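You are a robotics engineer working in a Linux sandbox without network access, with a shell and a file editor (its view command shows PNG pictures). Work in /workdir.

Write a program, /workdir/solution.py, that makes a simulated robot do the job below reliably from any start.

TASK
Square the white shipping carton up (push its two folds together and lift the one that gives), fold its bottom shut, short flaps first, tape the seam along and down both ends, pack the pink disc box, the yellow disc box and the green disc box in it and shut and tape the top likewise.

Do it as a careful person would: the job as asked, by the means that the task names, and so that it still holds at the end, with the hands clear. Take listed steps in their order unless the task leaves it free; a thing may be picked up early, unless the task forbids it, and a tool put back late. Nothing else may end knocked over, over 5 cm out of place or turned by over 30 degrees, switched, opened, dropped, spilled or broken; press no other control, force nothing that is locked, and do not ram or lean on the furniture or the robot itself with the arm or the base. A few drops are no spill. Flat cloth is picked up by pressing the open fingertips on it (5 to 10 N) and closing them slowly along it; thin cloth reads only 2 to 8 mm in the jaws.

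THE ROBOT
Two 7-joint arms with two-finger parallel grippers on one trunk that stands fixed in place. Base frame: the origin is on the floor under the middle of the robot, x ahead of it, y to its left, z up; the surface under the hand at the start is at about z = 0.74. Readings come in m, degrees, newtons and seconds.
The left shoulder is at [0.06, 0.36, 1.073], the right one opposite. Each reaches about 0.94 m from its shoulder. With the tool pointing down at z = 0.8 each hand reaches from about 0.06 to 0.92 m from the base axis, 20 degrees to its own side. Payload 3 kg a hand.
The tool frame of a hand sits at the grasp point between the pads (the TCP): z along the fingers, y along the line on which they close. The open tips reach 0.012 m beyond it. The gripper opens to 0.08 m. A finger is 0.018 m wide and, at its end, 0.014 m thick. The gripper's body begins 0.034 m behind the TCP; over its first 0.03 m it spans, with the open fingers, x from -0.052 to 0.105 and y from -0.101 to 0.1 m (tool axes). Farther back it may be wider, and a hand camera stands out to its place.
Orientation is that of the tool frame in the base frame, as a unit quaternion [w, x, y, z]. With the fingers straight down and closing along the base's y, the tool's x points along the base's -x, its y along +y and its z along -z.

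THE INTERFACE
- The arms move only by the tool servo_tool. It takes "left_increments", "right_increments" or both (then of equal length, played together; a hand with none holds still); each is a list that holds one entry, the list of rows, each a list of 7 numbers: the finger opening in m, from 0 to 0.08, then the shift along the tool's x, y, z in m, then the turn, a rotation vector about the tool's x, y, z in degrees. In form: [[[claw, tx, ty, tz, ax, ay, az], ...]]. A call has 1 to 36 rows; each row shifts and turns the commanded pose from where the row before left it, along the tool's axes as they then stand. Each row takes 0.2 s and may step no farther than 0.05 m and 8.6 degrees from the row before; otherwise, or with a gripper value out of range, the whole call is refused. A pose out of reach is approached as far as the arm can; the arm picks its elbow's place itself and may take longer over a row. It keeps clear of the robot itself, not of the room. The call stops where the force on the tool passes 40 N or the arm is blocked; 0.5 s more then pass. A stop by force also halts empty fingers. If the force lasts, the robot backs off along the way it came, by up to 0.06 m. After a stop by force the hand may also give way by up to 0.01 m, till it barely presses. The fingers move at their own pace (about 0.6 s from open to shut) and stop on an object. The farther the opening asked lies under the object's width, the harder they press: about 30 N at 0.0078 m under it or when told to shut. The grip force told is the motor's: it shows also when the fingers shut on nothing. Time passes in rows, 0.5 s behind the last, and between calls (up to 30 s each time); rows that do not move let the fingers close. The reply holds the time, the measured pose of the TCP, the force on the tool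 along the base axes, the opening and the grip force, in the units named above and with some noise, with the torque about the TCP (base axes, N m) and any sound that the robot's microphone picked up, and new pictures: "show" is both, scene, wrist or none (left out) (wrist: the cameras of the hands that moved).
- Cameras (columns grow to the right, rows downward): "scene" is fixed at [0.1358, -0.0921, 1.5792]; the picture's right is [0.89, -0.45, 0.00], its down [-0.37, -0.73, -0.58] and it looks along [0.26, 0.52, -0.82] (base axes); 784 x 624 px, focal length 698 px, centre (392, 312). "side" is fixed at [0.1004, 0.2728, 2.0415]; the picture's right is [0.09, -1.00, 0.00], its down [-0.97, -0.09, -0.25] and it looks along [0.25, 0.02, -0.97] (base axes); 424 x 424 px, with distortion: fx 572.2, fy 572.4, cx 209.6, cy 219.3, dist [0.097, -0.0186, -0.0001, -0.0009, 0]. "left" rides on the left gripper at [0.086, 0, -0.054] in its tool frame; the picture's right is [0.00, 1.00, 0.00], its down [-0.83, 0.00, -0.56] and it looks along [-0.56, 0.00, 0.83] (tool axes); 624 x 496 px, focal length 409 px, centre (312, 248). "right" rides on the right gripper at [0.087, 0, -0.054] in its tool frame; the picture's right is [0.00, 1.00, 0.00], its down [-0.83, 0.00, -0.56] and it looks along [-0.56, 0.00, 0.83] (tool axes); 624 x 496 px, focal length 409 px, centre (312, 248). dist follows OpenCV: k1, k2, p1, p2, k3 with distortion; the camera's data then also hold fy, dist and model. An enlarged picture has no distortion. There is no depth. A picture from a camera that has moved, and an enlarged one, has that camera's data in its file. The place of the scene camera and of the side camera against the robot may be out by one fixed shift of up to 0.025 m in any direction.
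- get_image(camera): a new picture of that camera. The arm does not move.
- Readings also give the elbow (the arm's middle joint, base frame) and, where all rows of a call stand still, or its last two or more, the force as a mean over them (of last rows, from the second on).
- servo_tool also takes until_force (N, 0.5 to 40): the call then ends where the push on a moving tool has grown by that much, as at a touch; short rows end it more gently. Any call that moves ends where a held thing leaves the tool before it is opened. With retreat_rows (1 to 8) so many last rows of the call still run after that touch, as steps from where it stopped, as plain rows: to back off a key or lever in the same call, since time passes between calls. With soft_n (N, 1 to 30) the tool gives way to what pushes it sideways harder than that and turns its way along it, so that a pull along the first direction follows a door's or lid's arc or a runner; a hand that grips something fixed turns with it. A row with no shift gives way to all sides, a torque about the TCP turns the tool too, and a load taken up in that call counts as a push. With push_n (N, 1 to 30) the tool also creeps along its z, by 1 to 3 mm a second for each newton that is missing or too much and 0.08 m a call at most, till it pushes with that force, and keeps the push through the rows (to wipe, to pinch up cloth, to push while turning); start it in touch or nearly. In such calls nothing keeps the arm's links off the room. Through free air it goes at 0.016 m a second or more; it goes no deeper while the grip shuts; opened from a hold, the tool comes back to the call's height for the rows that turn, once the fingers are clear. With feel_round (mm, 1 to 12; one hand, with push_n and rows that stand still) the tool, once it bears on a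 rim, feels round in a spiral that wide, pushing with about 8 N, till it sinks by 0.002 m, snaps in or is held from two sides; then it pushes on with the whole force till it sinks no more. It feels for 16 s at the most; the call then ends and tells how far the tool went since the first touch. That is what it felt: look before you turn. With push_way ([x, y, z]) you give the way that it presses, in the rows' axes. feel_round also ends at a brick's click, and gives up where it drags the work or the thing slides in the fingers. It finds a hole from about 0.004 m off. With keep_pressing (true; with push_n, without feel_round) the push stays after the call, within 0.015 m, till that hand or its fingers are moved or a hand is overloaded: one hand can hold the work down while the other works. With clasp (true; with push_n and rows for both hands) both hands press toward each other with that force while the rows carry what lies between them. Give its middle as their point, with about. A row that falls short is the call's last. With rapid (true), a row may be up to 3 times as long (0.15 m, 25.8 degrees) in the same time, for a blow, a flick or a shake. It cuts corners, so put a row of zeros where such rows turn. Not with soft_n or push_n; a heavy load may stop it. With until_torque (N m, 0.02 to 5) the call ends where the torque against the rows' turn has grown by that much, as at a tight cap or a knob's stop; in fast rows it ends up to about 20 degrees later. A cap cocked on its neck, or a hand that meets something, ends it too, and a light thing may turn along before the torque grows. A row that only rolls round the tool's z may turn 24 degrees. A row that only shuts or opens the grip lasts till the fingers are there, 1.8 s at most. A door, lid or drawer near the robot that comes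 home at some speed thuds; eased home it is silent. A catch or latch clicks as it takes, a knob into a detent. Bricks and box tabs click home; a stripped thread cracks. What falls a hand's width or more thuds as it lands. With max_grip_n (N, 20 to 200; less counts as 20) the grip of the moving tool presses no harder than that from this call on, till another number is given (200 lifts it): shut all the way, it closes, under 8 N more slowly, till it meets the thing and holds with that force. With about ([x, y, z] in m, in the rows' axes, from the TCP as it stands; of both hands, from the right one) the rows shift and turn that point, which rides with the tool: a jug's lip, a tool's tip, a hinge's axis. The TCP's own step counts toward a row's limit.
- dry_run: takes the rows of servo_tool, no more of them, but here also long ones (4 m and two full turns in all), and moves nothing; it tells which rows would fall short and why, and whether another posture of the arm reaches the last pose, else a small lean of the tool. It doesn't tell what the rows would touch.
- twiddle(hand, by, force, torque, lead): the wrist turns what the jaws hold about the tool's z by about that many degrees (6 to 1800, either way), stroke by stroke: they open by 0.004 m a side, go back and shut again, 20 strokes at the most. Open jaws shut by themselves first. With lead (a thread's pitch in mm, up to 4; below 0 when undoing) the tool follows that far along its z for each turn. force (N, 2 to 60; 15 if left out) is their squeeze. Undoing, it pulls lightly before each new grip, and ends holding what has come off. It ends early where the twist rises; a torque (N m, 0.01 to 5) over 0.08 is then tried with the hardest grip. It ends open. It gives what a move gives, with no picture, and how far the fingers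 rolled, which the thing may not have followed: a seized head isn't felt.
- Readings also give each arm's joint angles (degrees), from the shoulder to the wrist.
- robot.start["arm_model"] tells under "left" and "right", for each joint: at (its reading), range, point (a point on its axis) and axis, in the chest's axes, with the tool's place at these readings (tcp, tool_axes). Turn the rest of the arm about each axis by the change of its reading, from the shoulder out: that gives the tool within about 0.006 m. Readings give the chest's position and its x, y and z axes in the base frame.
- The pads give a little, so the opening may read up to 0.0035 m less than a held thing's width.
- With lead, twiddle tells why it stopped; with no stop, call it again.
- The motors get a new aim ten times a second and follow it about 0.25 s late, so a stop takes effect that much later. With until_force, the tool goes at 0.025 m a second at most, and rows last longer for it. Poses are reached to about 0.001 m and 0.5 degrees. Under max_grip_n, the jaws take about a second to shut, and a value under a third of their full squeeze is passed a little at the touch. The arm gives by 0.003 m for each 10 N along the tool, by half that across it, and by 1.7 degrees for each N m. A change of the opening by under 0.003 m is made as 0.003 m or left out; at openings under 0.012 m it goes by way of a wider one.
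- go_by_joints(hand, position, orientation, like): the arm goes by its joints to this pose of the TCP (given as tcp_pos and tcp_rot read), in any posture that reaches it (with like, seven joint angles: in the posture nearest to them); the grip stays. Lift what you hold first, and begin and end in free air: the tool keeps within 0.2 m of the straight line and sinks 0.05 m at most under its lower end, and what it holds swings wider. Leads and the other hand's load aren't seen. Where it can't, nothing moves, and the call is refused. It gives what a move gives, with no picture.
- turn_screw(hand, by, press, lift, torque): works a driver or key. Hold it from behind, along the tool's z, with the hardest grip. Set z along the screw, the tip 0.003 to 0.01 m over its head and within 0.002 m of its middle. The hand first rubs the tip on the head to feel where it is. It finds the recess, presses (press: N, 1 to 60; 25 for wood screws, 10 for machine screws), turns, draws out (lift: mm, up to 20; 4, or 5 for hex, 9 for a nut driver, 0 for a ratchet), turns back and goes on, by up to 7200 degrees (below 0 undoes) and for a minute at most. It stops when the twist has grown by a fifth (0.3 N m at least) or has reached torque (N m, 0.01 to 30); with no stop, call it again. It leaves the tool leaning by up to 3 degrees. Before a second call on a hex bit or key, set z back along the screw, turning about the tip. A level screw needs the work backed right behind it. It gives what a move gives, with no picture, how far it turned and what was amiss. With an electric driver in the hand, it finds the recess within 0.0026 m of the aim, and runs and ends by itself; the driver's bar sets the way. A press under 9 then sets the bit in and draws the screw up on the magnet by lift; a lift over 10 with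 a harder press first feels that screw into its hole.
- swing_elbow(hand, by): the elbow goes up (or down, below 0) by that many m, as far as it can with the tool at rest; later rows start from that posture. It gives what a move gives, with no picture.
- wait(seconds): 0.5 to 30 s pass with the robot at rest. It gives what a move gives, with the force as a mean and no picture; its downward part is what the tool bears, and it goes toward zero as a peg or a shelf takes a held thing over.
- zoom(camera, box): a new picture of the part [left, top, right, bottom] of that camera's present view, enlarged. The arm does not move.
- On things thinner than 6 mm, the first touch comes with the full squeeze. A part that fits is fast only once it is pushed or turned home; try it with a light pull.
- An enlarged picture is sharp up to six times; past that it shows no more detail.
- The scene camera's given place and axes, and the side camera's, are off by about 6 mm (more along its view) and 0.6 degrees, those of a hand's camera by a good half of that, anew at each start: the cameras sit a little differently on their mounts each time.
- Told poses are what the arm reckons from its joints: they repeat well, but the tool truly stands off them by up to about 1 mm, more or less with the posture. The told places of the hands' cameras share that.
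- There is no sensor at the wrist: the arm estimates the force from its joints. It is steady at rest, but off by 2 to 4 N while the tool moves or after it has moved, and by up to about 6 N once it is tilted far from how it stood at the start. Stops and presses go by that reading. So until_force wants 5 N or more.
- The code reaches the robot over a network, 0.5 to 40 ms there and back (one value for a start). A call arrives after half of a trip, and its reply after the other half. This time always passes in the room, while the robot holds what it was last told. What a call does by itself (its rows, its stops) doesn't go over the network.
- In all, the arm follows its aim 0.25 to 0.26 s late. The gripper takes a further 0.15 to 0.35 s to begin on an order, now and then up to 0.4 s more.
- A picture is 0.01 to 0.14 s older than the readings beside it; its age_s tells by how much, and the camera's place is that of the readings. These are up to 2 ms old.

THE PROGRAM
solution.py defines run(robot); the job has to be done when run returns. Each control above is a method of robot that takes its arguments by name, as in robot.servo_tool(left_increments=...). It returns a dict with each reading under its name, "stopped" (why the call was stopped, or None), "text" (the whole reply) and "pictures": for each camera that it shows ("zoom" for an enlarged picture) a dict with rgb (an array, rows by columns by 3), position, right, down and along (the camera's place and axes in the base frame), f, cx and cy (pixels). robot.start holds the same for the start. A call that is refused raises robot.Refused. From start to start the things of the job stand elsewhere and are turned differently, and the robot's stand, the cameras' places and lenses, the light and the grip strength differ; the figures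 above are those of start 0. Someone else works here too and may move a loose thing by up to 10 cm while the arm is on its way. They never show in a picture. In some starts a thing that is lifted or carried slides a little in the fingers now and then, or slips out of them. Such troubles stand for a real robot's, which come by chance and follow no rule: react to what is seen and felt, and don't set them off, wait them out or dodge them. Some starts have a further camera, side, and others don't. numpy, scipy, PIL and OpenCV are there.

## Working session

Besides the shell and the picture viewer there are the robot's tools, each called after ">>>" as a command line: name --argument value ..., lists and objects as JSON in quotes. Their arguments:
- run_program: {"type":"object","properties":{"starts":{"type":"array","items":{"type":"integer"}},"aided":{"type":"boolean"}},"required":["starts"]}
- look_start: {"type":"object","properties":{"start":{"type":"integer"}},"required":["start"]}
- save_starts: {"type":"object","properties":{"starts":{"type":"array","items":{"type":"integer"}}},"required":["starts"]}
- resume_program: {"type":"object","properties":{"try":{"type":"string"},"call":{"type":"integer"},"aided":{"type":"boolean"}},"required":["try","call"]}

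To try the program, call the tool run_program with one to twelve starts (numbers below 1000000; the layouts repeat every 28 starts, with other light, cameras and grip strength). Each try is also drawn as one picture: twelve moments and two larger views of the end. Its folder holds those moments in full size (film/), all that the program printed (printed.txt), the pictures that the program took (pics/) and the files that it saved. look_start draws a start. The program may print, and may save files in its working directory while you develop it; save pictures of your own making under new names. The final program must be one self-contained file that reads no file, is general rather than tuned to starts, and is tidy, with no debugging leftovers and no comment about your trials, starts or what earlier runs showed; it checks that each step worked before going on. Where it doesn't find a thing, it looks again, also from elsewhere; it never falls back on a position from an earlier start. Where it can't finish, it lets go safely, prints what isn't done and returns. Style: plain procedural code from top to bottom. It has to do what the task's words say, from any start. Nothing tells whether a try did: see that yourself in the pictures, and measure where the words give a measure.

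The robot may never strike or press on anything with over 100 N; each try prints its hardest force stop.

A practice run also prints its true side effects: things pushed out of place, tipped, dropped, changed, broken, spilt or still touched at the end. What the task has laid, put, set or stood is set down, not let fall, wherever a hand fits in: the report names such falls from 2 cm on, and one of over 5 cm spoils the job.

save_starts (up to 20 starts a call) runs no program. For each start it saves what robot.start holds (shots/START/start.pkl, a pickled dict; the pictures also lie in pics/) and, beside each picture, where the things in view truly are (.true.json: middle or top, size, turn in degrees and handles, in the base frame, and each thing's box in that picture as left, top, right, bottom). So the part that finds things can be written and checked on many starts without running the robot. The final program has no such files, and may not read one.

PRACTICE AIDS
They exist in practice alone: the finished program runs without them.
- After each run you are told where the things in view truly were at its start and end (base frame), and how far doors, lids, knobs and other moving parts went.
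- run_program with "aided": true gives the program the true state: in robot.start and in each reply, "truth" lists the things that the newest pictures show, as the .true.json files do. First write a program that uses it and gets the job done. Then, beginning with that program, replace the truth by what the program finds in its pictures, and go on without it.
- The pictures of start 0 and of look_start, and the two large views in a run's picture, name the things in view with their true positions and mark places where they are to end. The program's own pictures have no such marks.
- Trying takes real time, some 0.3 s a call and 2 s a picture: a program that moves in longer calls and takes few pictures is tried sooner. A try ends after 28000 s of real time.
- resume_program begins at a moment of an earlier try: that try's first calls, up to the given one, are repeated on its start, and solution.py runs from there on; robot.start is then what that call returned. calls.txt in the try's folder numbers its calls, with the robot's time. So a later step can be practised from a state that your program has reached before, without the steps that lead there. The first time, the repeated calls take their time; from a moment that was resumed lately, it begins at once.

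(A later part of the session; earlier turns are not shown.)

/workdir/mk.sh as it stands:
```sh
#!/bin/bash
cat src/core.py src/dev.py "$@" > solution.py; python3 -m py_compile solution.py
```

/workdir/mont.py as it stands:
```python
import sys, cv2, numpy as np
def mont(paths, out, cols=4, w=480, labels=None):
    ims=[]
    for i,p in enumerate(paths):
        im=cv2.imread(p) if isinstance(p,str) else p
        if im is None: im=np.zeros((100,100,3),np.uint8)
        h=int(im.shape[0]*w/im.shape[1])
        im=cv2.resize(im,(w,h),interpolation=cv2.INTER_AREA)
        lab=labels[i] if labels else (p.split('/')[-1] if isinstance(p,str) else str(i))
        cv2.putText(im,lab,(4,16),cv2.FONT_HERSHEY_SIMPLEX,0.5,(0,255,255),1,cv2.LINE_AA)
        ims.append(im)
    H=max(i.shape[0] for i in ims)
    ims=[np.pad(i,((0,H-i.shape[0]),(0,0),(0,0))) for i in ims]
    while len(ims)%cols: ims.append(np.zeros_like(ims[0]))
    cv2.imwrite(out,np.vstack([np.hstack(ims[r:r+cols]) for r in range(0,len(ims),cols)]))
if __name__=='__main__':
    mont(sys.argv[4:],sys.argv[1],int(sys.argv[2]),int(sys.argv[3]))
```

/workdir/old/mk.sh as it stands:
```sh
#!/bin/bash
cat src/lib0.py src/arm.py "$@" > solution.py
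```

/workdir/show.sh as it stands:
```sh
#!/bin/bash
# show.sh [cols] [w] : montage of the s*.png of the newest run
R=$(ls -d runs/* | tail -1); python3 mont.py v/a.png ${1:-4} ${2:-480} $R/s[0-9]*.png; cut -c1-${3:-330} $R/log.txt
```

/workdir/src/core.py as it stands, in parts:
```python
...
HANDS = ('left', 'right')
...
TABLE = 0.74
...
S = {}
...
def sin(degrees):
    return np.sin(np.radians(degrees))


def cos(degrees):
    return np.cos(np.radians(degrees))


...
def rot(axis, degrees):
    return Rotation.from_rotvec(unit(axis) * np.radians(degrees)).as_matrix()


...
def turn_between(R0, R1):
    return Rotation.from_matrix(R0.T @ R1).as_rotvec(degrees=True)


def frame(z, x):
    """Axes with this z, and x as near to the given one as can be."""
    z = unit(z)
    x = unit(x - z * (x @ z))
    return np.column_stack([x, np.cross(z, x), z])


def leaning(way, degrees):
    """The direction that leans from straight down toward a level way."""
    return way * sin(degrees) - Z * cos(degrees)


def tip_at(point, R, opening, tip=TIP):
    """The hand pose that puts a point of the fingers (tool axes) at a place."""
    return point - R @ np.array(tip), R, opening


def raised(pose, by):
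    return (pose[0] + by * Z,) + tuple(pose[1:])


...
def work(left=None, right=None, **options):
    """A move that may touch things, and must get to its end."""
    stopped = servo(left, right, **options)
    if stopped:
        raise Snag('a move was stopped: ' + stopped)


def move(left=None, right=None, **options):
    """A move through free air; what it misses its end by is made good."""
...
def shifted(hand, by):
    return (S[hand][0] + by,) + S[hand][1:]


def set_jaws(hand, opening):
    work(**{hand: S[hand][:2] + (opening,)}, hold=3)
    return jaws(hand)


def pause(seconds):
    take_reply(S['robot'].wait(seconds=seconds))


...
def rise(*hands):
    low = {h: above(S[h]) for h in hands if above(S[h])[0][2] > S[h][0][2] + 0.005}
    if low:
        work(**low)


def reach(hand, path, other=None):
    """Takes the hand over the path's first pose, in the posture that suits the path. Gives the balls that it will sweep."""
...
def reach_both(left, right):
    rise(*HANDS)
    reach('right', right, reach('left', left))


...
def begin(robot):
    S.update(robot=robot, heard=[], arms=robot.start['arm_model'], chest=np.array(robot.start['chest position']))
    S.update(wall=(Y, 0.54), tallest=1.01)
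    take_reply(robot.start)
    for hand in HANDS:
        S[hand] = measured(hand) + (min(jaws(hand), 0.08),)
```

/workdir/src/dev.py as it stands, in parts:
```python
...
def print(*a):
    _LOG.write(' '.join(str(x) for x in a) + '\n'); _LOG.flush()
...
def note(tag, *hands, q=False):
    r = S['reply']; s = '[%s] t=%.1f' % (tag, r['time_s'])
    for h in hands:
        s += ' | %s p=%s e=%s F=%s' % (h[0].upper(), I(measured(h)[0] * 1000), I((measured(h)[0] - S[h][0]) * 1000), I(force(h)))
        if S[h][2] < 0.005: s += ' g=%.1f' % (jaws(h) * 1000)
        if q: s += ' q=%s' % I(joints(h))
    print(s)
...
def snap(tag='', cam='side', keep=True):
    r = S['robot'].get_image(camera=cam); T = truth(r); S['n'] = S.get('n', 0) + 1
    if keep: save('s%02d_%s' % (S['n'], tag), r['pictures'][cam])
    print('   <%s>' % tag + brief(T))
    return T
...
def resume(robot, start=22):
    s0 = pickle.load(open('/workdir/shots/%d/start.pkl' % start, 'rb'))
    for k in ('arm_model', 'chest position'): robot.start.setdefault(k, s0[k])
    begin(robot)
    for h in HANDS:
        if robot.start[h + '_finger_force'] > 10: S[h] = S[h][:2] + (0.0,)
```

View /workdir/runs/032_start0/film.png

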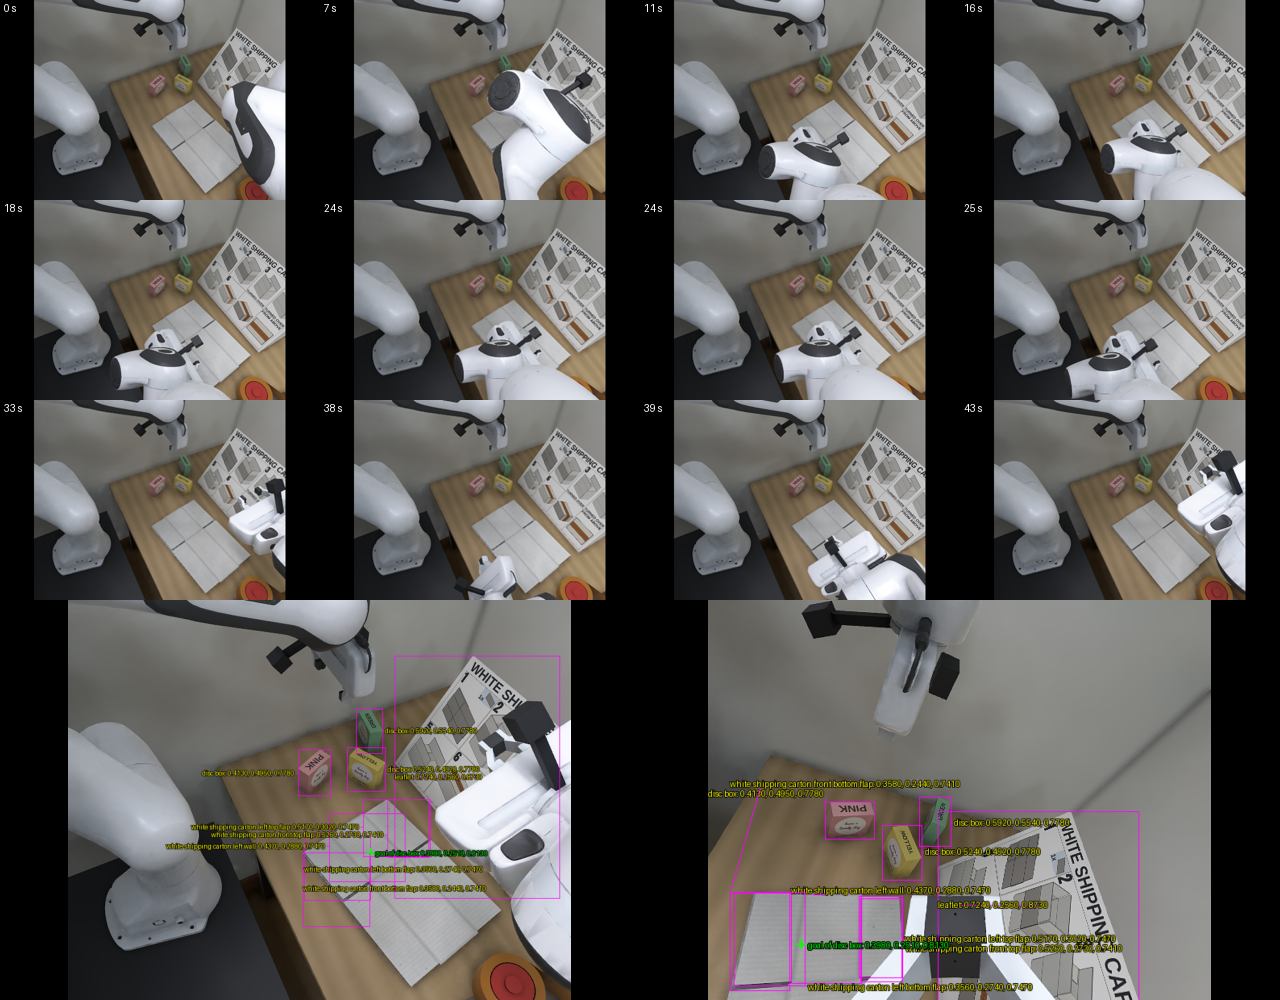

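```bash
cd /workdir; cat > src/job.py <<'E'


# ---------------------------------------------------------------- squaring the carton up and turning it over

LENGTH, WIDTH, FLAP = 0.1015, 0.0715, 0.07


def smooth(keys, steps):
    """The rows of keys, with so many put between them that no column changes by more than its step."""
    keys, rows = np.array(keys, float), []
    for a, b in zip(keys, keys[1:]):
        count = max(1, int(np.ceil((np.abs(b - a) / steps).max())))
        rows += [a + (b - a) * (i + 1) / count for i in range(count)]
    return [keys[0]] + rows


def fold_poses(apex, across, opened, lean, squeeze, shift):
    """Both hands on the folds, the sleeve opened and its front wall leaning by so many degrees on the edge that stays down."""
    apex = apex - shift * across
    left = apex - (0.2 * cos(lean) - squeeze / 2) * across + (0.2 * sin(lean) + 0.004) * Z
    right = apex + (0.14 * cos(opened - lean) - squeeze / 2) * across + (0.14 * sin(opened - lean) + 0.003) * Z
    return (tip_at(left, frame(leaning(across, max(0, opened - lean - 22)), across), 0.04, (0.009, 0, 0.0085)),
            tip_at(right, frame(leaning(-across, max(0, lean - 48)), across), 0.04, (-0.009, 0, 0.005)))


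def square_up(middle, across):
    """Pushes the folds together and lifts them, well past square, as the card springs back. Leaves it on a short wall."""
    apex, steps = middle + 0.03 * across, (4, 3, 0.0033, 0.01)
    up = smooth([(2, 0, -0.02, 0), (2, 0, 0.02, 0), (6, 0, 0.026, 0), (12, 0, 0.022, 0), (20, 0, 0.016, 0), (45, 25, 0.01, 0),
                 (90, 53, 0.004, 0.02), (128, 68, 0.003, 0.04)], steps)
    down = smooth([(128, 68, 0.003, 0.04), (105, 72, 0.002, 0.1), (85, 72, 0, 0.12), (72, 70, -0.004, 0.12)], steps)
    (left_up, right_up), (left_down, right_down) = (zip(*(fold_poses(apex, across, *key) for key in keys)) for keys in (up, down))
    wide = [raised(pose, 0.012) for pose in fold_poses(apex, across, 2, 0, -0.024, 0)]
    reach_both([wide[0], *left_up[::5]], [wide[1], *right_up[::5]])
    move(*wide, step=0.02)
    work(left_up[0], right_up[0], step=0.004)
    work(list(left_up), list(right_up), hold=2)
    pause(30)
    pause(15)
    work(list(left_down), list(right_down))
    work(shifted('left', 0.03 * Z - 0.03 * across), shifted('right', 0.03 * Z + 0.02 * across), step=0.006)
    rise(*HANDS)


def stand_up(middle, mouth, skew, place, ahead, reach_down):
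    """Pinches a long flap of the lying carton and stands the carton up at the place, with this end on top."""
    right = np.cross(Z, mouth)
    up = rot(-mouth, -skew) @ Z
    lying = np.column_stack([mouth, np.cross(up, mouth), up])
    pinch = middle + 0.0715 * right + 0.062 * up + (0.05 + FLAP - 0.018) * mouth
    grip = frame(-mouth * cos(25) - up * sin(25), up)
    standing = np.column_stack([Z, np.cross(ahead, Z), ahead])
    turn = turn_between(lying, standing)

    def carried(share, height):
        R = lying @ Rotation.from_rotvec(turn * share, degrees=True).as_matrix() @ lying.T
        centre = middle + (place - middle) * share
        centre[2] = TABLE + height
        return centre + R @ (pinch - middle), R @ grip, 0.0

    path = [carried(0, 0.135)] + [carried(s, h) for s, h in ((0.2, 0.17), (0.4, 0.18), (0.6, 0.18), (0.8, 0.17), (1, 0.15))]
    path.append(carried(1, reach_down))
    before = pinch + 0.05 * mouth, grip, 0.06
    reach('right', [before, (pinch, grip, 0.06)] + path)
    move(right=before)
    snap('before','side')
    work(right=(pinch, grip, 0.06), step=0.01)
    print('pinch', set_jaws('right', 0.0)); note('pinched','right'); snap('pinched','side')
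    for p in path:
        work(right=p, step=0.008, turn=4, hold=2); note('carry','right'); T=snap('carry','scene')
    set_jaws('right', 0.04)
    work(right=shifted('right', 0.05 * Z), step=0.01)
    rise('right')
    print(snap('stood','side'))
E
cat > src/x1.py <<'E'
def run(robot):
    begin(robot); S['plans']=2
    square_up(np.array([0.57,0.12,0.74]),-Y)
    T=snap('squared','side'); print(T)
    stand_up(np.array([0.57,0.162,0.84]),-X,10,np.array([0.56,0.12,0.74]),X,0.12)
E
./mk.sh src/job.py src/x1.py
```

```text
(no output)
```

>>> run_program --starts '[22]' --aided true

```text
start 22: the program ran to its end; ended at 107 s after 37 calls; force stops 0; side effects: none; picture: runs/033_start22/film.png
truly, at the start (base frame, m): white shipping carton middle [0.57, 0.19, 0.741], turned -90.0 degrees; disc box middle [0.439, 0.422, 0.778], turned 115.0 degrees; white shipping carton inside top [0.525, 0.19, 0.813], turned -90.0 degrees; disc box middle [0.542, 0.429, 0.778], turned 42.0 degrees; disc box middle [0.754, 0.37, 0.778], turned 150.0 degrees; white shipping carton back bottom flap middle [0.485, 0.05, 0.75], turned to 0.0 degrees (shut 90.0, open 0.0); white shipping carton right bottom flap middle [0.488, 0.02, 0.744], turned to -0.0 degrees (shut 90.0, open 0.0); white shipping carton back wall middle [0.57, 0.05, 0.75], turned to 178.0 degrees (shut 90.0, open 0.0); white shipping carton right wall middle [0.57, 0.02, 0.744], turned to 2.0 degrees (shut 90.0, open 0.0); white shipping carton back top flap middle [0.655, 0.05, 0.75], turned to 0.0 degrees (shut 90.0, open 0.0); white shipping carton right top flap middle [0.652, 0.02, 0.744], turned to -0.0 degrees (shut 90.0, open 0.0); red tape gun middle [0.589, -0.186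, 0.769], turned 10.0 degrees; white shipping carton front bottom flap middle [0.485, 0.19, 0.741], turned to 0.0 degrees (shut 90.0, open 0.0); white shipping carton left bottom flap middle [0.488, 0.22, 0.747], turned to 0.0 degrees (shut 90.0, open 0.0); white shipping carton left wall middle [0.57, 0.22, 0.747], turned to 2.0 degrees (shut 90.0, open 0.0); white shipping carton front top flap middle [0.655, 0.19, 0.741], turned to 0.0 degrees (shut 90.0, open 0.0)
truly, at the end (base frame, m): white shipping carton middle [0.554, 0.192, 0.86], turned -180.0 degrees; disc box middle [0.439, 0.422, 0.778], turned 115.0 degrees; white shipping carton inside top [0.554, 0.121, 0.905], turned -180.0 degrees; disc box middle [0.542, 0.429, 0.778], turned 42.0 degrees; disc box middle [0.754, 0.37, 0.778], turned 150.0 degrees; white shipping carton back bottom flap middle [0.548, 0.049, 0.946], turned to 0.1 degrees (shut 90.0, open 0.0); white shipping carton left bottom flap middle [0.653, 0.121, 0.942], turned to 0.0 degrees (shut 90.0, open 0.0); white shipping carton front bottom flap middle [0.554, 0.192, 0.946], turned to 0.0 degrees (shut 90.0, open 0.0); white shipping carton right bottom flap middle [0.45, 0.121, 0.942], turned to 1.0 degrees (shut 90.0, open 0.0); white shipping carton back wall middle [0.548, 0.049, 0.86], turned to 92.7 degrees (shut 90.0, open 0.0); white shipping carton left wall middle [0.653, 0.121, 0.86], turned to 87.3 degrees (shut 90.0, open 0.0); white shipping carton right wall middle [0.45, 0.12, 0.86], turned to 87.3 degrees (shut 90.0, open 0.0); white shipping carton back top flap middle [0.548, 0.049, 0.775], turned to 0.0 degrees (shut 90.0, open 0.0); white shipping carton left top flap middle [0.653, 0.121, 0.778], turned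 to 0.0 degrees (shut 90.0, open 0.0); white shipping carton front top flap middle [0.554, 0.192, 0.775], turned to 0.2 degrees (shut 90.0, open 0.0); white shipping carton right top flap middle [0.45, 0.121, 0.778], turned to 0.2 degrees (shut 90.0, open 0.0)
truly, parts that move: white shipping carton back bottom flap turns from 90 (shut) to 0 (open) degrees: 0 at the start, -1.9 to 0.9 on the way, 0.1 at the end; white shipping carton right bottom flap turns from 90 (shut) to 0 (open) degrees: -0 at the start, -0 to 1 on the way, 1 at the end; white shipping carton back wall turns from 90 (shut) to 0 (open) degrees: 178 at the start, 48.4 to 178 on the way, 92.7 at the end; white shipping carton right wall turns from 90 (shut) to 0 (open) degrees: 2 at the start, 2 to 131.6 on the way, 87.3 at the end; white shipping carton back top flap turns from 90 (shut) to 0 (open) degrees: 0 at the start, 0 to 0 on the way, 0 at the end; white shipping carton right top flap turns from 90 (shut) to 0 (open) degrees: -0 at the start, -0 to 0.2 on the way, 0.2 at the end; white shipping carton front bottom flap turns from 90 (shut) to 0 (open) degrees: 0 at the start, 0 to 0 on the way, 0 at the end; white shipping carton left bottom flap turns from 90 (shut) to 0 (open) degrees: 0 at the start, 0 to 0 on the way, 0 at the end
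```

```bash
cd /workdir; ./show.sh 4 440 2600
```

```text
   reach left rank 0.6 cost 0.9 -7,-7,12,123,2,64,94 -> -21,11,29,132,49,45,59 | now -7,-7,12,123,2,64,94
   reach right rank 0.3 cost 0.6 28,6,2,108,0,67,-60 -> 21,31,17,112,17,27,-69 | now 27,6,3,108,0,67,-60
   <squared> rw=74 | C 570,240,838 yaw -90 tilt 73
{'C': {'name': 'white shipping carton', 'centre': [0.57, 0.24, 0.838], 'size': [0.2, 0.1, 0.003], 'yaw': -90.0, 'tilt': 73, 'foot_top_z': [0.742, 0.935]}, 'boxes': [{'name': 'disc box', 'centre': [0.439, 0.422, 0.778], 'size': [0.076, 0.032, 0.076], 'yaw': 115.0, 'tilt': 0, 'foot_top_z': [0.74, 0.816]}, {'name': 'disc box', 'centre': [0.542, 0.429, 0.778], 'size': [0.076, 0.032, 0.076], 'yaw': 42.0, 'tilt': 0, 'foot_top_z': [0.74, 0.816]}, {'name': 'disc box', 'centre': [0.754, 0.37, 0.778], 'size': [0.076, 0.032, 0.076], 'yaw': 150.0, 'tilt': 0, 'foot_top_z': [0.74, 0.816]}], 'C inside': {'name': 'white shipping carton inside', 'top': [0.525, 0.172, 0.859], 'size': [0.188, 0.128], 'yaw': -90.0}, 'C left wall': {'name': 'white shipping carton left wall', 'centre': [0.57, 0.197, 0.937], 'moves': 'turns', 'axis': [-1.0, 0.0, 0.0], 'pivot': [0.57, 0.127, 0.935], 'now': 73.5, 'shut_open': [90.0, 0.0]}, 'C left bottom flap': {'name': 'white shipping carton left bottom flap', 'centre': [0.488, 0.197, 0.937], 'handles': [[0.461, 0.175, 0.937]], 'moves': 'turns', 'axis': [0.0, -1.0, 0.0], 'pivot': [0.523, 0.197, 0.937], 'now': 0.0, 'shut_open': [90.0, 0.0]}, 'C left top flap': {'name': 'white shipping carton left top flap', 'centre': [0.652, 0.197, 0.937], 'handles': [[0.679, 0.197, 0.937]], 'moves': 'turns', 'axis': [0.0, 1.0, 0.0], 'pivot': [0.616, 0.197, 0.937], 'now': 0.0, 'shut_open': [90.0, 0.0]}, 'C back wall': {'name': 'white shipping carton back wall', 'centre':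 [0.57, 0.097, 0.84], 'moves': 'turns', 'axis': [-1.0, 0.0, 0.0], 'pivot': [0.569, 0.071, 0.743], 'now': 106.5, 'shut_open': [90.0, 0.0]}, 'C back top flap': {'name': 'white shipping carton back top flap', 'centre': [0.655, 0.097, 0.84], 'handles': [[0.682, 0.097, 0.84]], 'moves': 'turns', 'axis': [0.0, 0.28, 0.96], 'pivot': [0.619, 0.097, 0.84], 'now': 0.0, 'shut_open': [90.0, 0.0]}, 'C back bottom flap': {'name': 'white shipping carton back bottom flap', 'centre': [0.484, 0.098, 0.84], 'handles': [[0.457, 0.088, 0.809]], 'moves': 'turns', 'axis': [0.0, -0.28, -0.96], 'pivot': [0.52, 0.097, 0.84], 'now': 0.0, 'shut_open': [90.0, 0.0]}, 'C front bottom flap': {'name': 'white shipping carton front bottom flap', 'centre': [0.485, 0.241, 0.838], 'handles': [[0.457, 0.25, 0.869]], 'moves': 'turns', 'axis': [0.0, 0.28, 0.96], 'pivot': [0.52, 0.241, 0.838], 'now': 0.0, 'shut_open': [90.0, 0.0]}, 'C front top flap': {'name': 'white shipping carton front top flap', 'centre': [0.655, 0.24, 0.838], 'handles': [[0.683, 0.24, 0.838]], 'moves': 'turns', 'axis': [0.0, -0.28, -0.96], 'pivot': [0.62, 0.24, 0.838
   reach right rank 0.0 cost 0.3 35,0,30,127,-80,60,-71 -> 13,51,33,63,-9,92,-139 | now 35,0,30,127,-80,60,-72
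   <before> rw=74 | C 570,240,838 yaw -90 tilt 73
pinch 0.0028
[pinched] t=87.8 | R p=468,101,901 e=0,0,0 F=0,1,4 g=2.8
   <pinched> rw=79 | C 569,233,842 yaw -84 tilt 79
[carry] t=89.7 | R p=468,102,936 e=0,0,0 F=0,1,2 g=2.8
   <carry> lw=94 | C 568,230,841 yaw -86 tilt 80
[carry] t=92.5 | R p=488,93,998 e=0,0,0 F=0,0,1 g=2.8
   <carry> lw=96 | C 558,221,876 yaw -153 tilt 82
[carry] t=94.6 | R p=515,84,1026 e=0,0,-1 F=0,1,0 g=2.8
   <carry> rw=96 | C 551,214,891 yaw -170 tilt 84
[carry] t=96.6 | R p=546,73,1036 e=0,0,-1 F=0,-2,-1 g=2.8
   <carry> rw=95 | C 545,205,897 yaw -175 tilt 85
[carry] t=98.5 | R p=578,61,1024 e=-1,-1,-1 F=-1,0,1 g=2.5
   <carry> bbf=-2 rw=94 | C 541,197,895 yaw -178 tilt 86
[carry] t=100.7 | R p=609,50,992 e=0,0,0 F=1,-1,1 g=2.5
   <carry> bbf=-2 lw=89 | C 552,191,884 yaw -180 tilt 88
[carry] t=102.5 | R p=609,49,962 e=0,0,1 F=1,-2,3 g=2.8
   <carry> lw=88 | C 554,192,861 yaw -180 tilt 90
   <stood> rw=87 | C 554,192,860 yaw -180 tilt 90
{'C': {'name': 'white shipping carton', 'centre': [0.554, 0.192, 0.86], 'size': [0.2, 0.1, 0.003], 'yaw': -180.0, 'tilt': 90, 'foot_top_z': [0.811, 0.91]}, 'boxes': [{'name': 'disc box', 'centre': [0.439, 0.422, 0.778], 'size': [0.076, 0.032, 0.076], 'yaw': 115.0, 'tilt': 0, 'foot_top_z': [0.74, 0.816]}, {'name': 'disc box', 'centre': [0.542, 0.429, 0.778], 'size': [0.076, 0.032, 0.076], 'yaw': 42.0, 'tilt': 0, 'foot_top_z': [0.74, 0.816]}, {'name': 'disc box', 'centre': [0.754, 0.37, 0.778], 'size': [0.076, 0.032, 0.076], 'yaw': 150.0, 'tilt': 0, 'foot_top_z': [0.74, 0.816]}], 'C inside': {'name': 'white shipping carton inside', 'top': [0.554, 0.121, 0.905], 'size': [0.188, 0.128], 'yaw': -180.0}, 'C back bottom flap': {'name': 'white shipping carton back bottom flap', 'centre': [0.548, 0.049, 0.946], 'handles':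 [[0.516, 0.049, 0.973]], 'moves': 'turns', 'axis': [-1.0, 0.0, 0.0], 'pivot': [0.548, 0.049, 0.91], 'now': 0.1, 'shut_open': [90.0, 0.0]}, 'C left bottom flap': {'name': 'white shipping carton left bottom flap', 'centre': [0.653, 0.121, 0.942], 'handles': [[0.652, 0.098, 0.97]], 'moves': 'turns', 'axis': [-0.04, -1.0, 0.0], 'pivot': [0.653, 0.121, 0.907], 'now': 0.0, 'shut_open': [90.0, 0.0]}, 'C front bottom flap': {'name': 'white shipping carton front bottom flap', 'centre': [0.554, 0.192, 0.946], 'handles': [[0.587, 0.192, 0.973]], 'moves': 'turns', 'axis': [1.0, 0.0, 0.0], 'pivot': [0.554, 0.192, 0.91], 'now': 0.0, 'shut_open': [90.0, 0.0]}, 'C right bottom flap': {'name': 'white shipping carton right bottom flap', 'centre': [0.45, 0.121, 0.942], 'handles': [[0.452, 0.143, 0.97]], 'moves': 'turns', 'axis': [0.04, 1.0, 0.0], 'pivot': [0.45, 0.121, 0.907], 'now': 1.0, 'shut_open': [90.0, 0.0]}, 'C back wall': {'name': 'white shipping carton back wall', 'centre': [0.548, 0.049, 0.86], 'moves': 'turns', 'axis': [0.0, 0.0, 1.0], 'pivot': [0.448, 0.051, 0.86], 'now': 92.7, 'shut_open': [90.0, 0.0]}, 'C left wall': {'name': 'white shipping carton left wall', 'centre': [0.653, 0.121, 0.86], 'moves': 'turns', 'axis': [0.0, 0.0, 1.0], 'pivot': [0.648, 0.051, 0.86], 'now': 87.3, 'shut_open': [90.0, 0.0]}, 'C right wall': {'name': 'white shipping carton right wall', 'centre': [0.45, 0.12, 0.86], 'moves': 'turns', 'axis': [0.0, 0.0, 1.0], 'pivot': [0.454, 0.19, 0.86], 'now': 87.3, 'shut_open': [90.0, 0.0]}, 'C back top flap': {'name': 'white shipping carton back top flap', 'centre': [0.548, 0.049, 0.775], 'handles': [[0.548, 0.049, 0.748]], 'moves': 'turns', 'axis': [1.0, 0.0, 0.0], 'pivot': [0.548, 0.049, 0.811], 'now': 0.0, 'shut_open': [90.0, 0.0]}, '
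```

View /workdir/v/a.png

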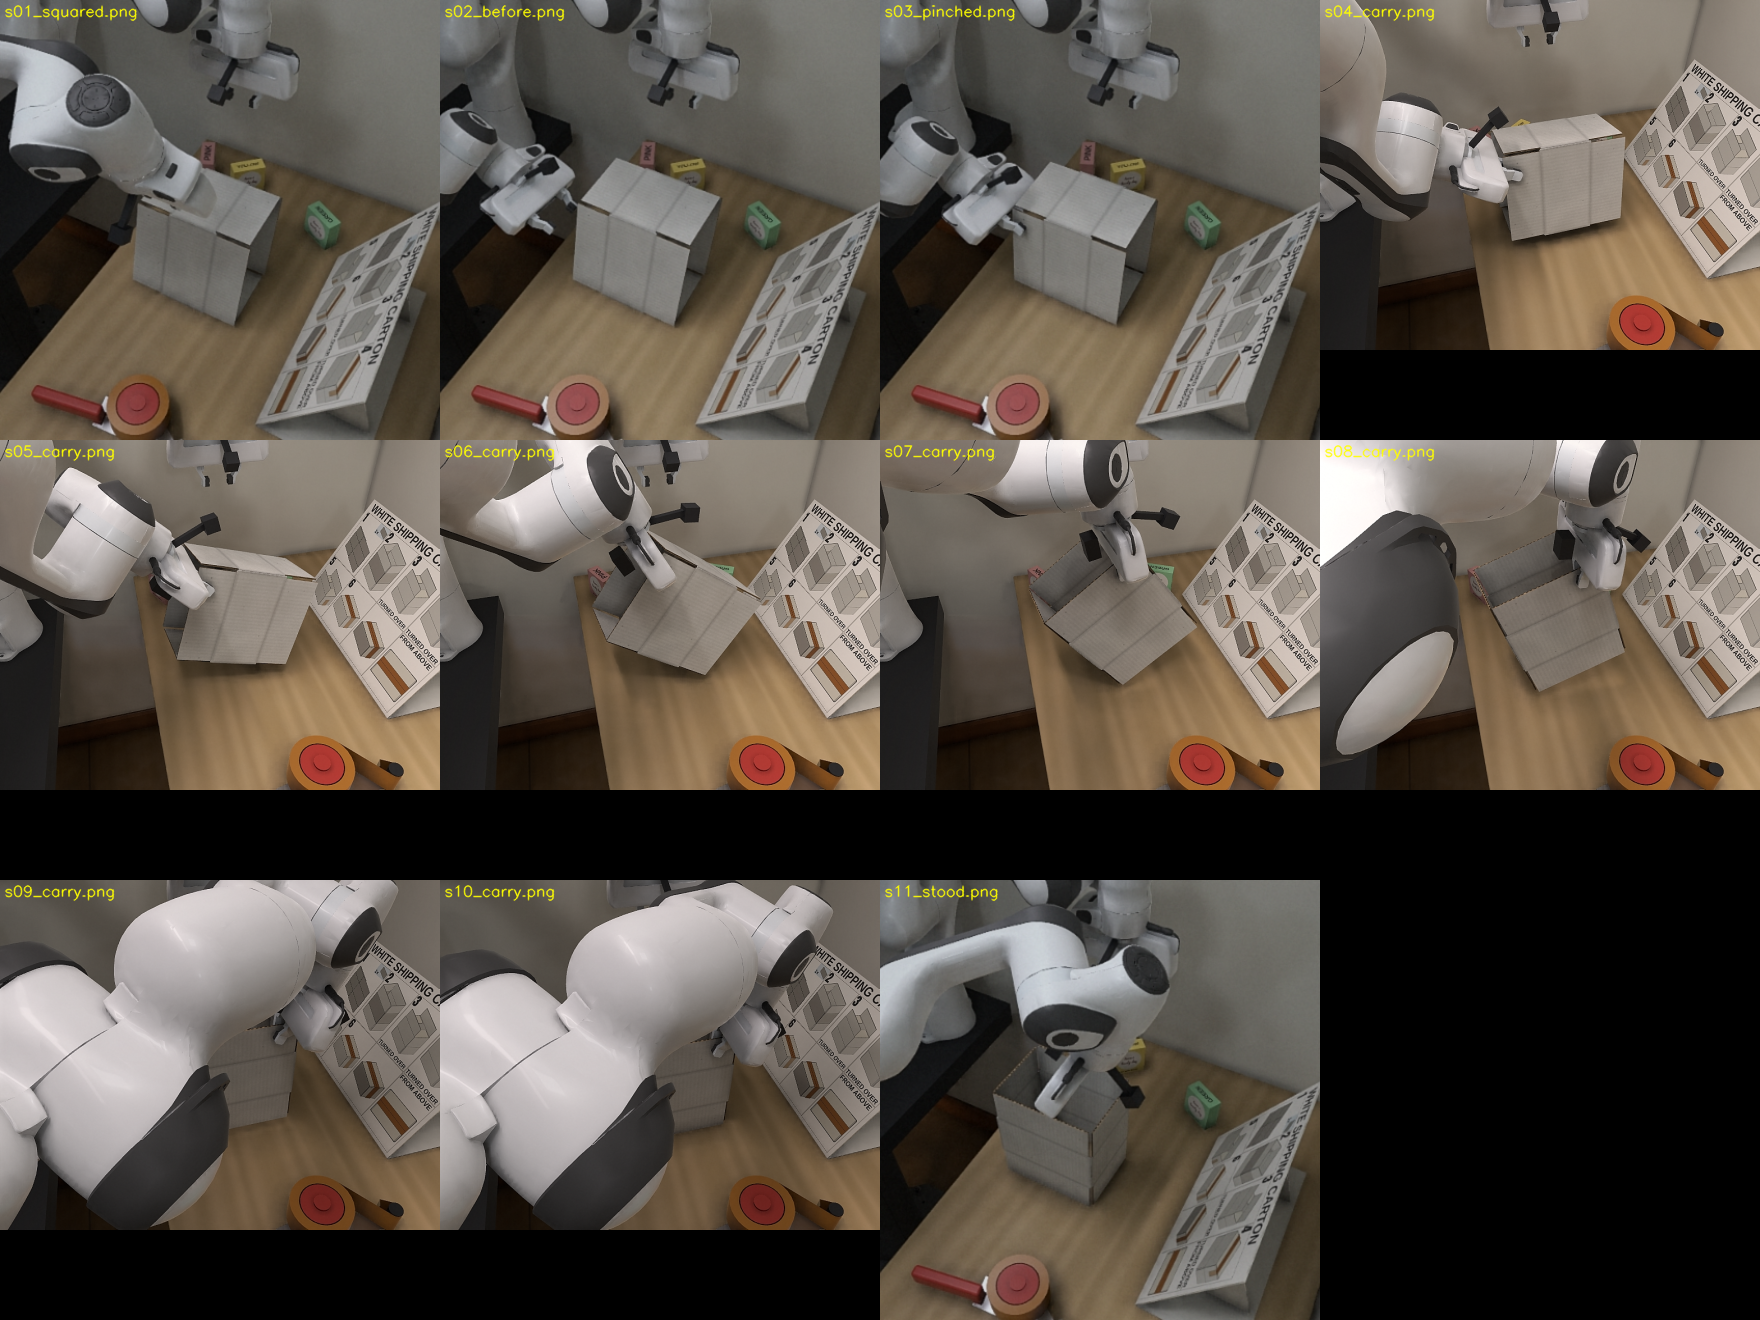

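```bash
cd /workdir; python3 - <<'E'
s=open('src/job.py').read()
s=s.replace("""    snap('before','side')
""","").replace("""    print('pinch', set_jaws('right', 0.0)); note('pinched','right'); snap('pinched','side')
    for p in path:
        work(right=p, step=0.008, turn=4, hold=2); note('carry','right'); T=snap('carry','scene')
""","""    set_jaws('right', 0.0)
    work(right=path, step=0.008, turn=4, hold=2)
""").replace("""    print(snap('stood','side'))
""","")
s+='''

# ---------------------------------------------------------------- folding the flaps

def short_flap_pose(rim, inward, angle):
    """Shut fingers behind a short flap that is folded so far. The hand leans aside, to keep its camera over the long flaps."""
    aside = np.cross(Z, inward)
    axes = rot(aside, -15 - 18 * np.clip(angle / 90, 0, 1)) @ frame(leaning(-aside, 19), -aside)
    flap = sin(angle) * inward + cos(angle) * Z
    behind = sin(angle) * Z - cos(angle) * inward
    return tip_at(rim - LENGTH * inward - 0.0035 * Z + 0.05 * flap + 0.01 * behind, axes, 0.0, (0, 0, 0.003))


def fold_short_flaps(rim, ahead):
    """Folds both at once, so that the carton stays where it is, and holds them past level till the creases have set."""
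    far, near = ([short_flap_pose(rim, inward, angle) for angle in range(-25, 106, 5)] for inward in (-ahead, ahead))
    reach_both(far[::5], near[::5])
    move(far[0], near[0], step=0.02)
    work(far, near)
    note('shorts','left','right'); snap('shorts','side')
    pause(20)
    work(far[:8:-1], near[:8:-1])
    rise(*HANDS)


LONG_FLAP_WAY = [(-0.03, 0.069), (0.002, 0.069), (0.014, 0.061), (0.026, 0.05), (0.038, 0.035), (0.046, 0.022), (0.048, 0.0085)]


def long_flap_pose(rim, inward, reach_in, height):
    return tip_at(rim + (reach_in - WIDTH) * inward + height * Z, frame(leaning(inward, 45), -inward), 0.08)


def fold_long_flaps(rim, ahead):
    """The left hand keeps the short flaps down till the right long flap lies on them, and then folds the left one."""
    left = np.cross(Z, ahead)
    keeping = tip_at(rim + 0.038 * left - 0.006 * Z, frame(-Z, left), 0.08)
    lefts, rights = ([long_flap_pose(rim, inward, *at) for at in LONG_FLAP_WAY] for inward in (-left, left))
    crossing = [raised(keeping, 0.1), raised(lefts[0], 0.04)]
    reach_both([keeping] + crossing + lefts, rights)
    move(raised(keeping, 0.056), rights[0], step=0.02)
    work(left=keeping, step=0.006, hold=2)
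    note('keep','left'); snap('keep','side')
    work(right=rights, step=0.005)
    note('A','left','right'); snap('A','side')
    work(left=crossing + lefts[:1], step=0.02)
    work(left=lefts, step=0.005)
    work(raised(lefts[-1], -0.0035), raised(rights[-1], -0.0035), hold=2)
    note('B','left','right'); snap('B','side')
    pause(20)
    work(lefts[::-1], rights[::-1], step=0.01)
    rise(*HANDS)


# ---------------------------------------------------------------- taping

ROLLER = np.array([0.141, -0.0505, 0.0])
GRIP = np.array([-0.035, -0.0185, 0.002]), frame(leaning(X, 12), -X)


def hand_on_gun(middle, axes, opening=0.0):
    return middle + axes @ GRIP[0], axes @ GRIP[1], opening


def rolling(rim, travel, way, height, lean):
    """The hand pose that puts the roller's axle so far along the seam and over it, with the gun leaning on by so many degrees."""
    side = np.cross(Z, travel)
    axes = rot(side, lean) @ np.column_stack([-Z, -travel, side])
    return hand_on_gun(rim + way * travel + height * Z - axes @ ROLLER, axes)
'''
open('src/job.py','w').write(s)
E
cat > src/x1.py <<'E'
def run(robot):
    resume(robot); S['plans']=2; S['watch']=('C',)
    rim=np.array([0.551,0.1205,0.91])
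    fold_short_flaps(rim,X); snap('rel','side')
    fold_long_flaps(rim,X); snap('rel','side')
E
./mk.sh src/job.py src/x1.py; tail -3 runs/033*/calls.txt | cut -c1-100
```

```text
35 105.9 s servo_tool
36 107.2 s servo_tool
37 107.2 s get_image
```

>>> resume_program --try "033" --call 36 --aided true

```text
refused: try: one of 021_start22, 023_start22, 024_start22, 025_start22, 026_start22, 027_start22, 028_start22, 029_start22, 030_start22, 031_start22, 032_start0, 033_start22
```

```bash
cd /workdir; ./show.sh 3 400 300
```

```text
   reach left rank 0.6 cost 0.9 -7,-7,12,123,2,64,94 -> -21,11,29,132,49,45,59 | now -7,-7,12,123,2,64,94
   reach right rank 0.3 cost 0.6 28,6,2,108,0,67,-60 -> 21,31,17,112,17,27,-69 | now 27,6,3,108,0,67,-60
   <squared> rw=74 | C 570,240,838 yaw -90 tilt 73
{'C': {'name': 'white shipping carton', 'centre': [0.57, 0.24, 0.838], 'size': [0.2, 0.1, 0.003], 'yaw': -90.0, 'tilt': 73, 'foot_top_z': [0.742, 0.935]}, 'boxes': [{'name': 'disc box', 'centre': [0.439, 0.422, 0.778], 'size': [0.076, 0.032, 0.076], 'yaw': 115.0, 'tilt': 0, 'foot_top_z': [0.74, 0.81
   reach right rank 0.0 cost 0.3 35,0,30,127,-80,60,-71 -> 13,51,33,63,-9,92,-139 | now 35,0,30,127,-80,60,-72
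   <before> rw=74 | C 570,240,838 yaw -90 tilt 73
pinch 0.0028
[pinched] t=87.8 | R p=468,101,901 e=0,0,0 F=0,1,4 g=2.8
   <pinched> rw=79 | C 569,233,842 yaw -84 tilt 79
[carry] t=89.7 | R p=468,102,936 e=0,0,0 F=0,1,2 g=2.8
   <carry> lw=94 | C 568,230,841 yaw -86 tilt 80
[carry] t=92.5 | R p=488,93,998 e=0,0,0 F=0,0,1 g=2.8
   <carry> lw=96 | C 558,221,876 yaw -153 tilt 82
[carry] t=94.6 | R p=515,84,1026 e=0,0,-1 F=0,1,0 g=2.8
   <carry> rw=96 | C 551,214,891 yaw -170 tilt 84
[carry] t=96.6 | R p=546,73,1036 e=0,0,-1 F=0,-2,-1 g=2.8
   <carry> rw=95 | C 545,205,897 yaw -175 tilt 85
[carry] t=98.5 | R p=578,61,1024 e=-1,-1,-1 F=-1,0,1 g=2.5
   <carry> bbf=-2 rw=94 | C 541,197,895 yaw -178 tilt 86
[carry] t=100.7 | R p=609,50,992 e=0,0,0 F=1,-1,1 g=2.5
   <carry> bbf=-2 lw=89 | C 552,191,884 yaw -180 tilt 88
[carry] t=102.5 | R p=609,49,962 e=0,0,1 F=1,-2,3 g=2.8
   <carry> lw=88 | C 554,192,861 yaw -180 tilt 90
   <stood> rw=87 | C 554,192,860 yaw -180 tilt 90
{'C': {'name': 'white shipping carton', 'centre': [0.554, 0.192, 0.86], 'size': [0.2, 0.1, 0.003], 'yaw': -180.0, 'tilt': 90, 'foot_top_z': [0.811, 0.91]}, 'boxes': [{'name': 'disc box', 'centre': [0.439, 0.422, 0.778], 'size': [0.076, 0.032, 0.076], 'yaw': 115.0, 'tilt': 0, 'foot_top_z': [0.74, 0.8
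```

View /workdir/v/a.png

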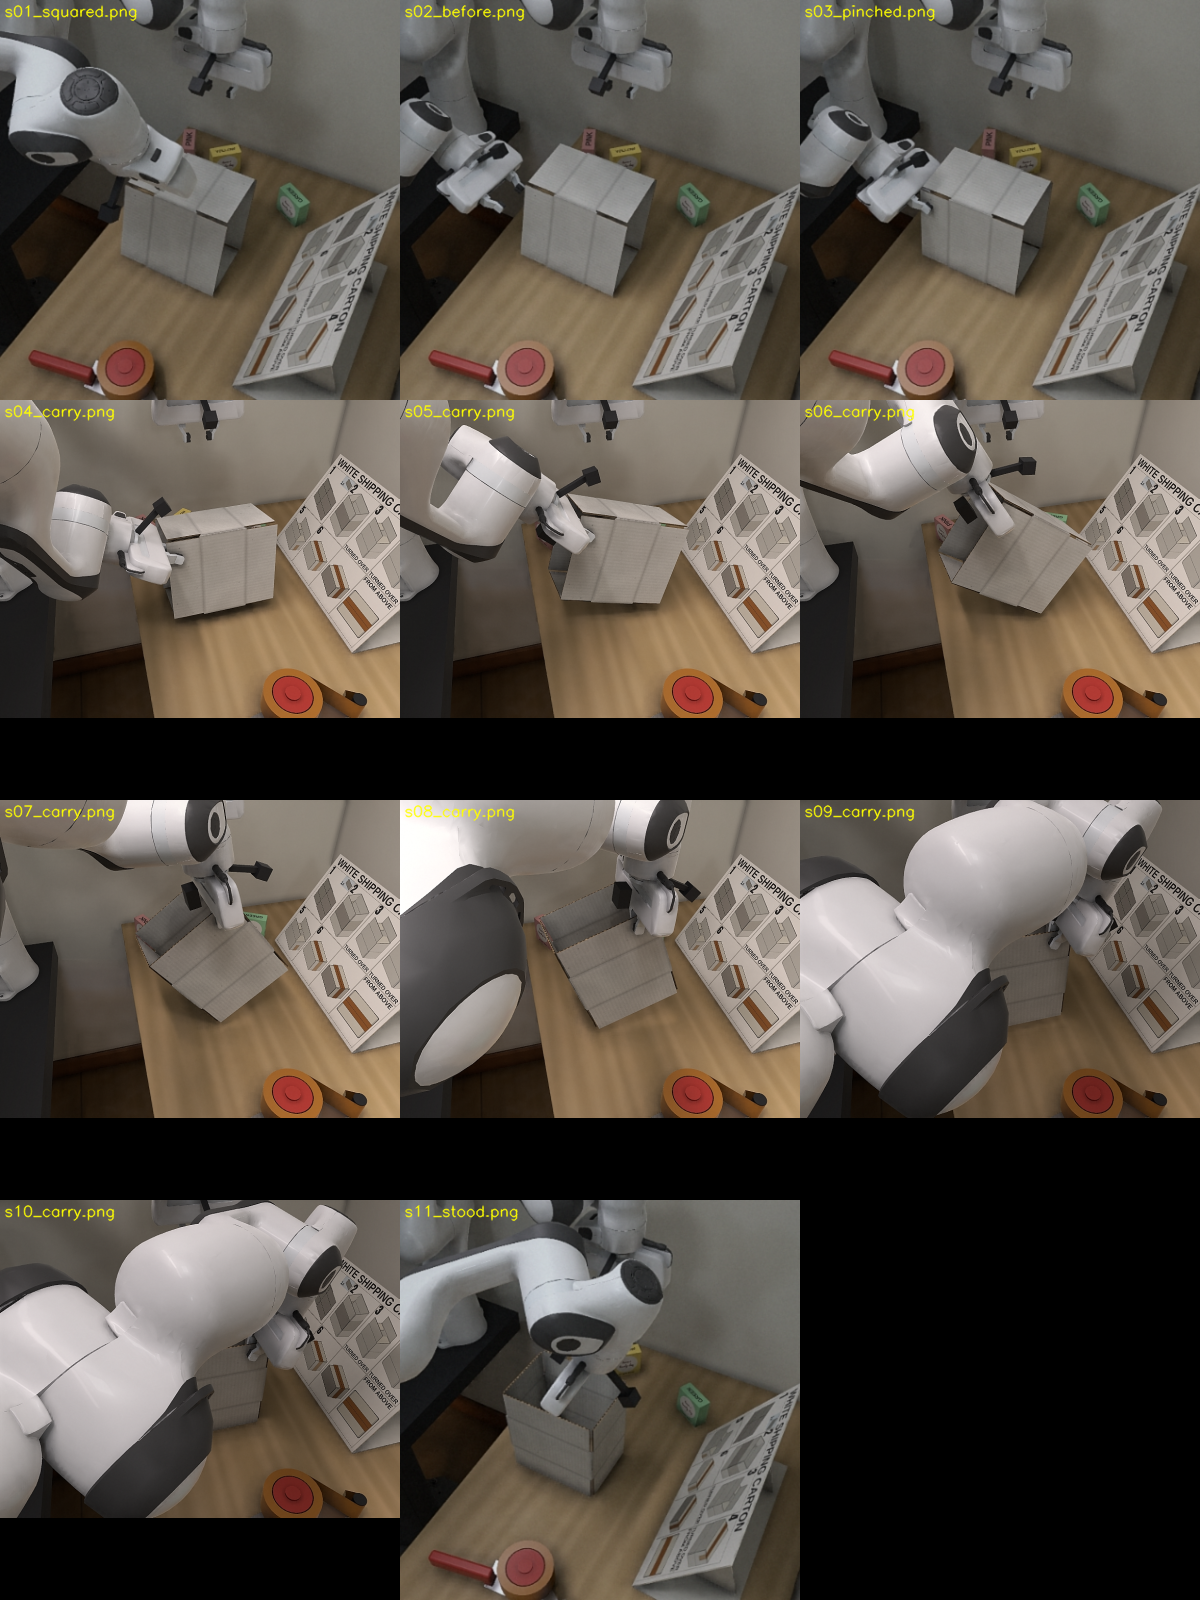

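```bash
cd /workdir; sed -i 's/frame(leaning(-aside, 19), -aside)/frame(leaning(aside, 19), aside)/' src/job.py; ./mk.sh src/job.py src/x1.py
```

```text
(no output)
```

>>> resume_program --try "033_start22" --call 36 --aided true

```text
start 22: the program crashed; ended at 107 s after 4 calls; force stops 0; side effects: none; picture: runs/034_start22/film.png
truly, at the start (base frame, m): white shipping carton middle [0.57, 0.19, 0.741], turned -90.0 degrees; disc box middle [0.439, 0.422, 0.778], turned 115.0 degrees; white shipping carton inside top [0.525, 0.19, 0.813], turned -90.0 degrees; disc box middle [0.542, 0.429, 0.778], turned 42.0 degrees; disc box middle [0.754, 0.37, 0.778], turned 150.0 degrees; white shipping carton back bottom flap middle [0.485, 0.05, 0.75], turned to 0.0 degrees (shut 90.0, open 0.0); white shipping carton right bottom flap middle [0.488, 0.02, 0.744], turned to -0.0 degrees (shut 90.0, open 0.0); white shipping carton back wall middle [0.57, 0.05, 0.75], turned to 178.0 degrees (shut 90.0, open 0.0); white shipping carton right wall middle [0.57, 0.02, 0.744], turned to 2.0 degrees (shut 90.0, open 0.0); white shipping carton back top flap middle [0.655, 0.05, 0.75], turned to 0.0 degrees (shut 90.0, open 0.0); white shipping carton right top flap middle [0.652, 0.02, 0.744], turned to -0.0 degrees (shut 90.0, open 0.0); red tape gun middle [0.589, -0.186, 0.769], turned 10.0 degrees; white shipping carton front bottom flap middle [0.485, 0.19, 0.741], turned to 0.0 degrees (shut 90.0, open 0.0); white shipping carton left bottom flap middle [0.488, 0.22, 0.747], turned to 0.0 degrees (shut 90.0, open 0.0); white shipping carton left wall middle [0.57, 0.22, 0.747], turned to 2.0 degrees (shut 90.0, open 0.0); white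 shipping carton front top flap middle [0.655, 0.19, 0.741], turned to 0.0 degrees (shut 90.0, open 0.0)
truly, at the end (base frame, m): white shipping carton middle [0.554, 0.192, 0.86], turned -180.0 degrees; disc box middle [0.439, 0.422, 0.778], turned 115.0 degrees; white shipping carton inside top [0.554, 0.121, 0.905], turned -180.0 degrees; disc box middle [0.542, 0.429, 0.778], turned 42.0 degrees; disc box middle [0.754, 0.37, 0.778], turned 150.0 degrees; white shipping carton back bottom flap middle [0.548, 0.049, 0.946], turned to 0.1 degrees (shut 90.0, open 0.0); white shipping carton left bottom flap middle [0.653, 0.121, 0.942], turned to 0.0 degrees (shut 90.0, open 0.0); white shipping carton front bottom flap middle [0.554, 0.192, 0.946], turned to 0.0 degrees (shut 90.0, open 0.0); white shipping carton right bottom flap middle [0.45, 0.121, 0.942], turned to 1.0 degrees (shut 90.0, open 0.0); white shipping carton back wall middle [0.548, 0.049, 0.86], turned to 92.7 degrees (shut 90.0, open 0.0); white shipping carton left wall middle [0.653, 0.121, 0.86], turned to 87.3 degrees (shut 90.0, open 0.0); white shipping carton right wall middle [0.45, 0.12, 0.86], turned to 87.3 degrees (shut 90.0, open 0.0); white shipping carton back top flap middle [0.548, 0.049, 0.775], turned to 0.0 degrees (shut 90.0, open 0.0); white shipping carton left top flap middle [0.653, 0.121, 0.778], turned to 0.0 degrees (shut 90.0, open 0.0); white shipping carton front top flap middle [0.554, 0.192, 0.775], turned to 0.2 degrees (shut 90.0, open 0.0); white shipping carton right top flap middle [0.45, 0.121, 0.778], turned to 0.2 degrees (shut 90.0, open 0.0)
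truly, parts that move: white shipping carton back bottom flap turns from 90 (shut) to 0 (open) degrees: 0 at the start, -1.9 to 0.9 on the way, 0.1 at the end; white shipping carton right bottom flap turns from 90 (shut) to 0 (open) degrees: -0 at the start, -0 to 1 on the way, 1 at the end; white shipping carton back wall turns from 90 (shut) to 0 (open) degrees: 178 at the start, 48.4 to 178 on the way, 92.7 at the end; white shipping carton right wall turns from 90 (shut) to 0 (open) degrees: 2 at the start, 2 to 131.6 on the way, 87.3 at the end; white shipping carton back top flap turns from 90 (shut) to 0 (open) degrees: 0 at the start, 0 to 0 on the way, 0 at the end; white shipping carton right top flap turns from 90 (shut) to 0 (open) degrees: -0 at the start, -0 to 0.2 on the way, 0.2 at the end; white shipping carton front bottom flap turns from 90 (shut) to 0 (open) degrees: 0 at the start, 0 to 0 on the way, 0 at the end; white shipping carton left bottom flap turns from 90 (shut) to 0 (open) degrees: 0 at the start, 0 to 0 on the way, 0 at the end
Traceback (most recent call last):
  File "solution.py", line 554, in run
    fold_short_flaps(rim,X); snap('rel','side')
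    ~~~~~~~~~~~~~~~~^^^^^^^
  File "solution.py", line 499, in fold_short_flaps
    reach_both(far[::5], near[::5])
    ~~~~~~~~~~^^^^^^^^^^^^^^^^^^^^^
  File "solution.py", line 345, in reach_both
    reach('right', right, reach('left', left))
                          ~~~~~^^^^^^^^^^^^^^
  File "solution.py", line 340, in reach
    raise Snag('the %s arm has no posture for the next move' % hand)
<run_path>.Snag: the left arm has no posture for the next move
```

```bash
cd /workdir; ./show.sh 3 400 300
```

```text
[ WARN:0@0.008] global loadsave.cpp:275 findDecoder imread_('runs/034_start22/s[0-9]*.png'): can't open/read file: check file path/integrity
```

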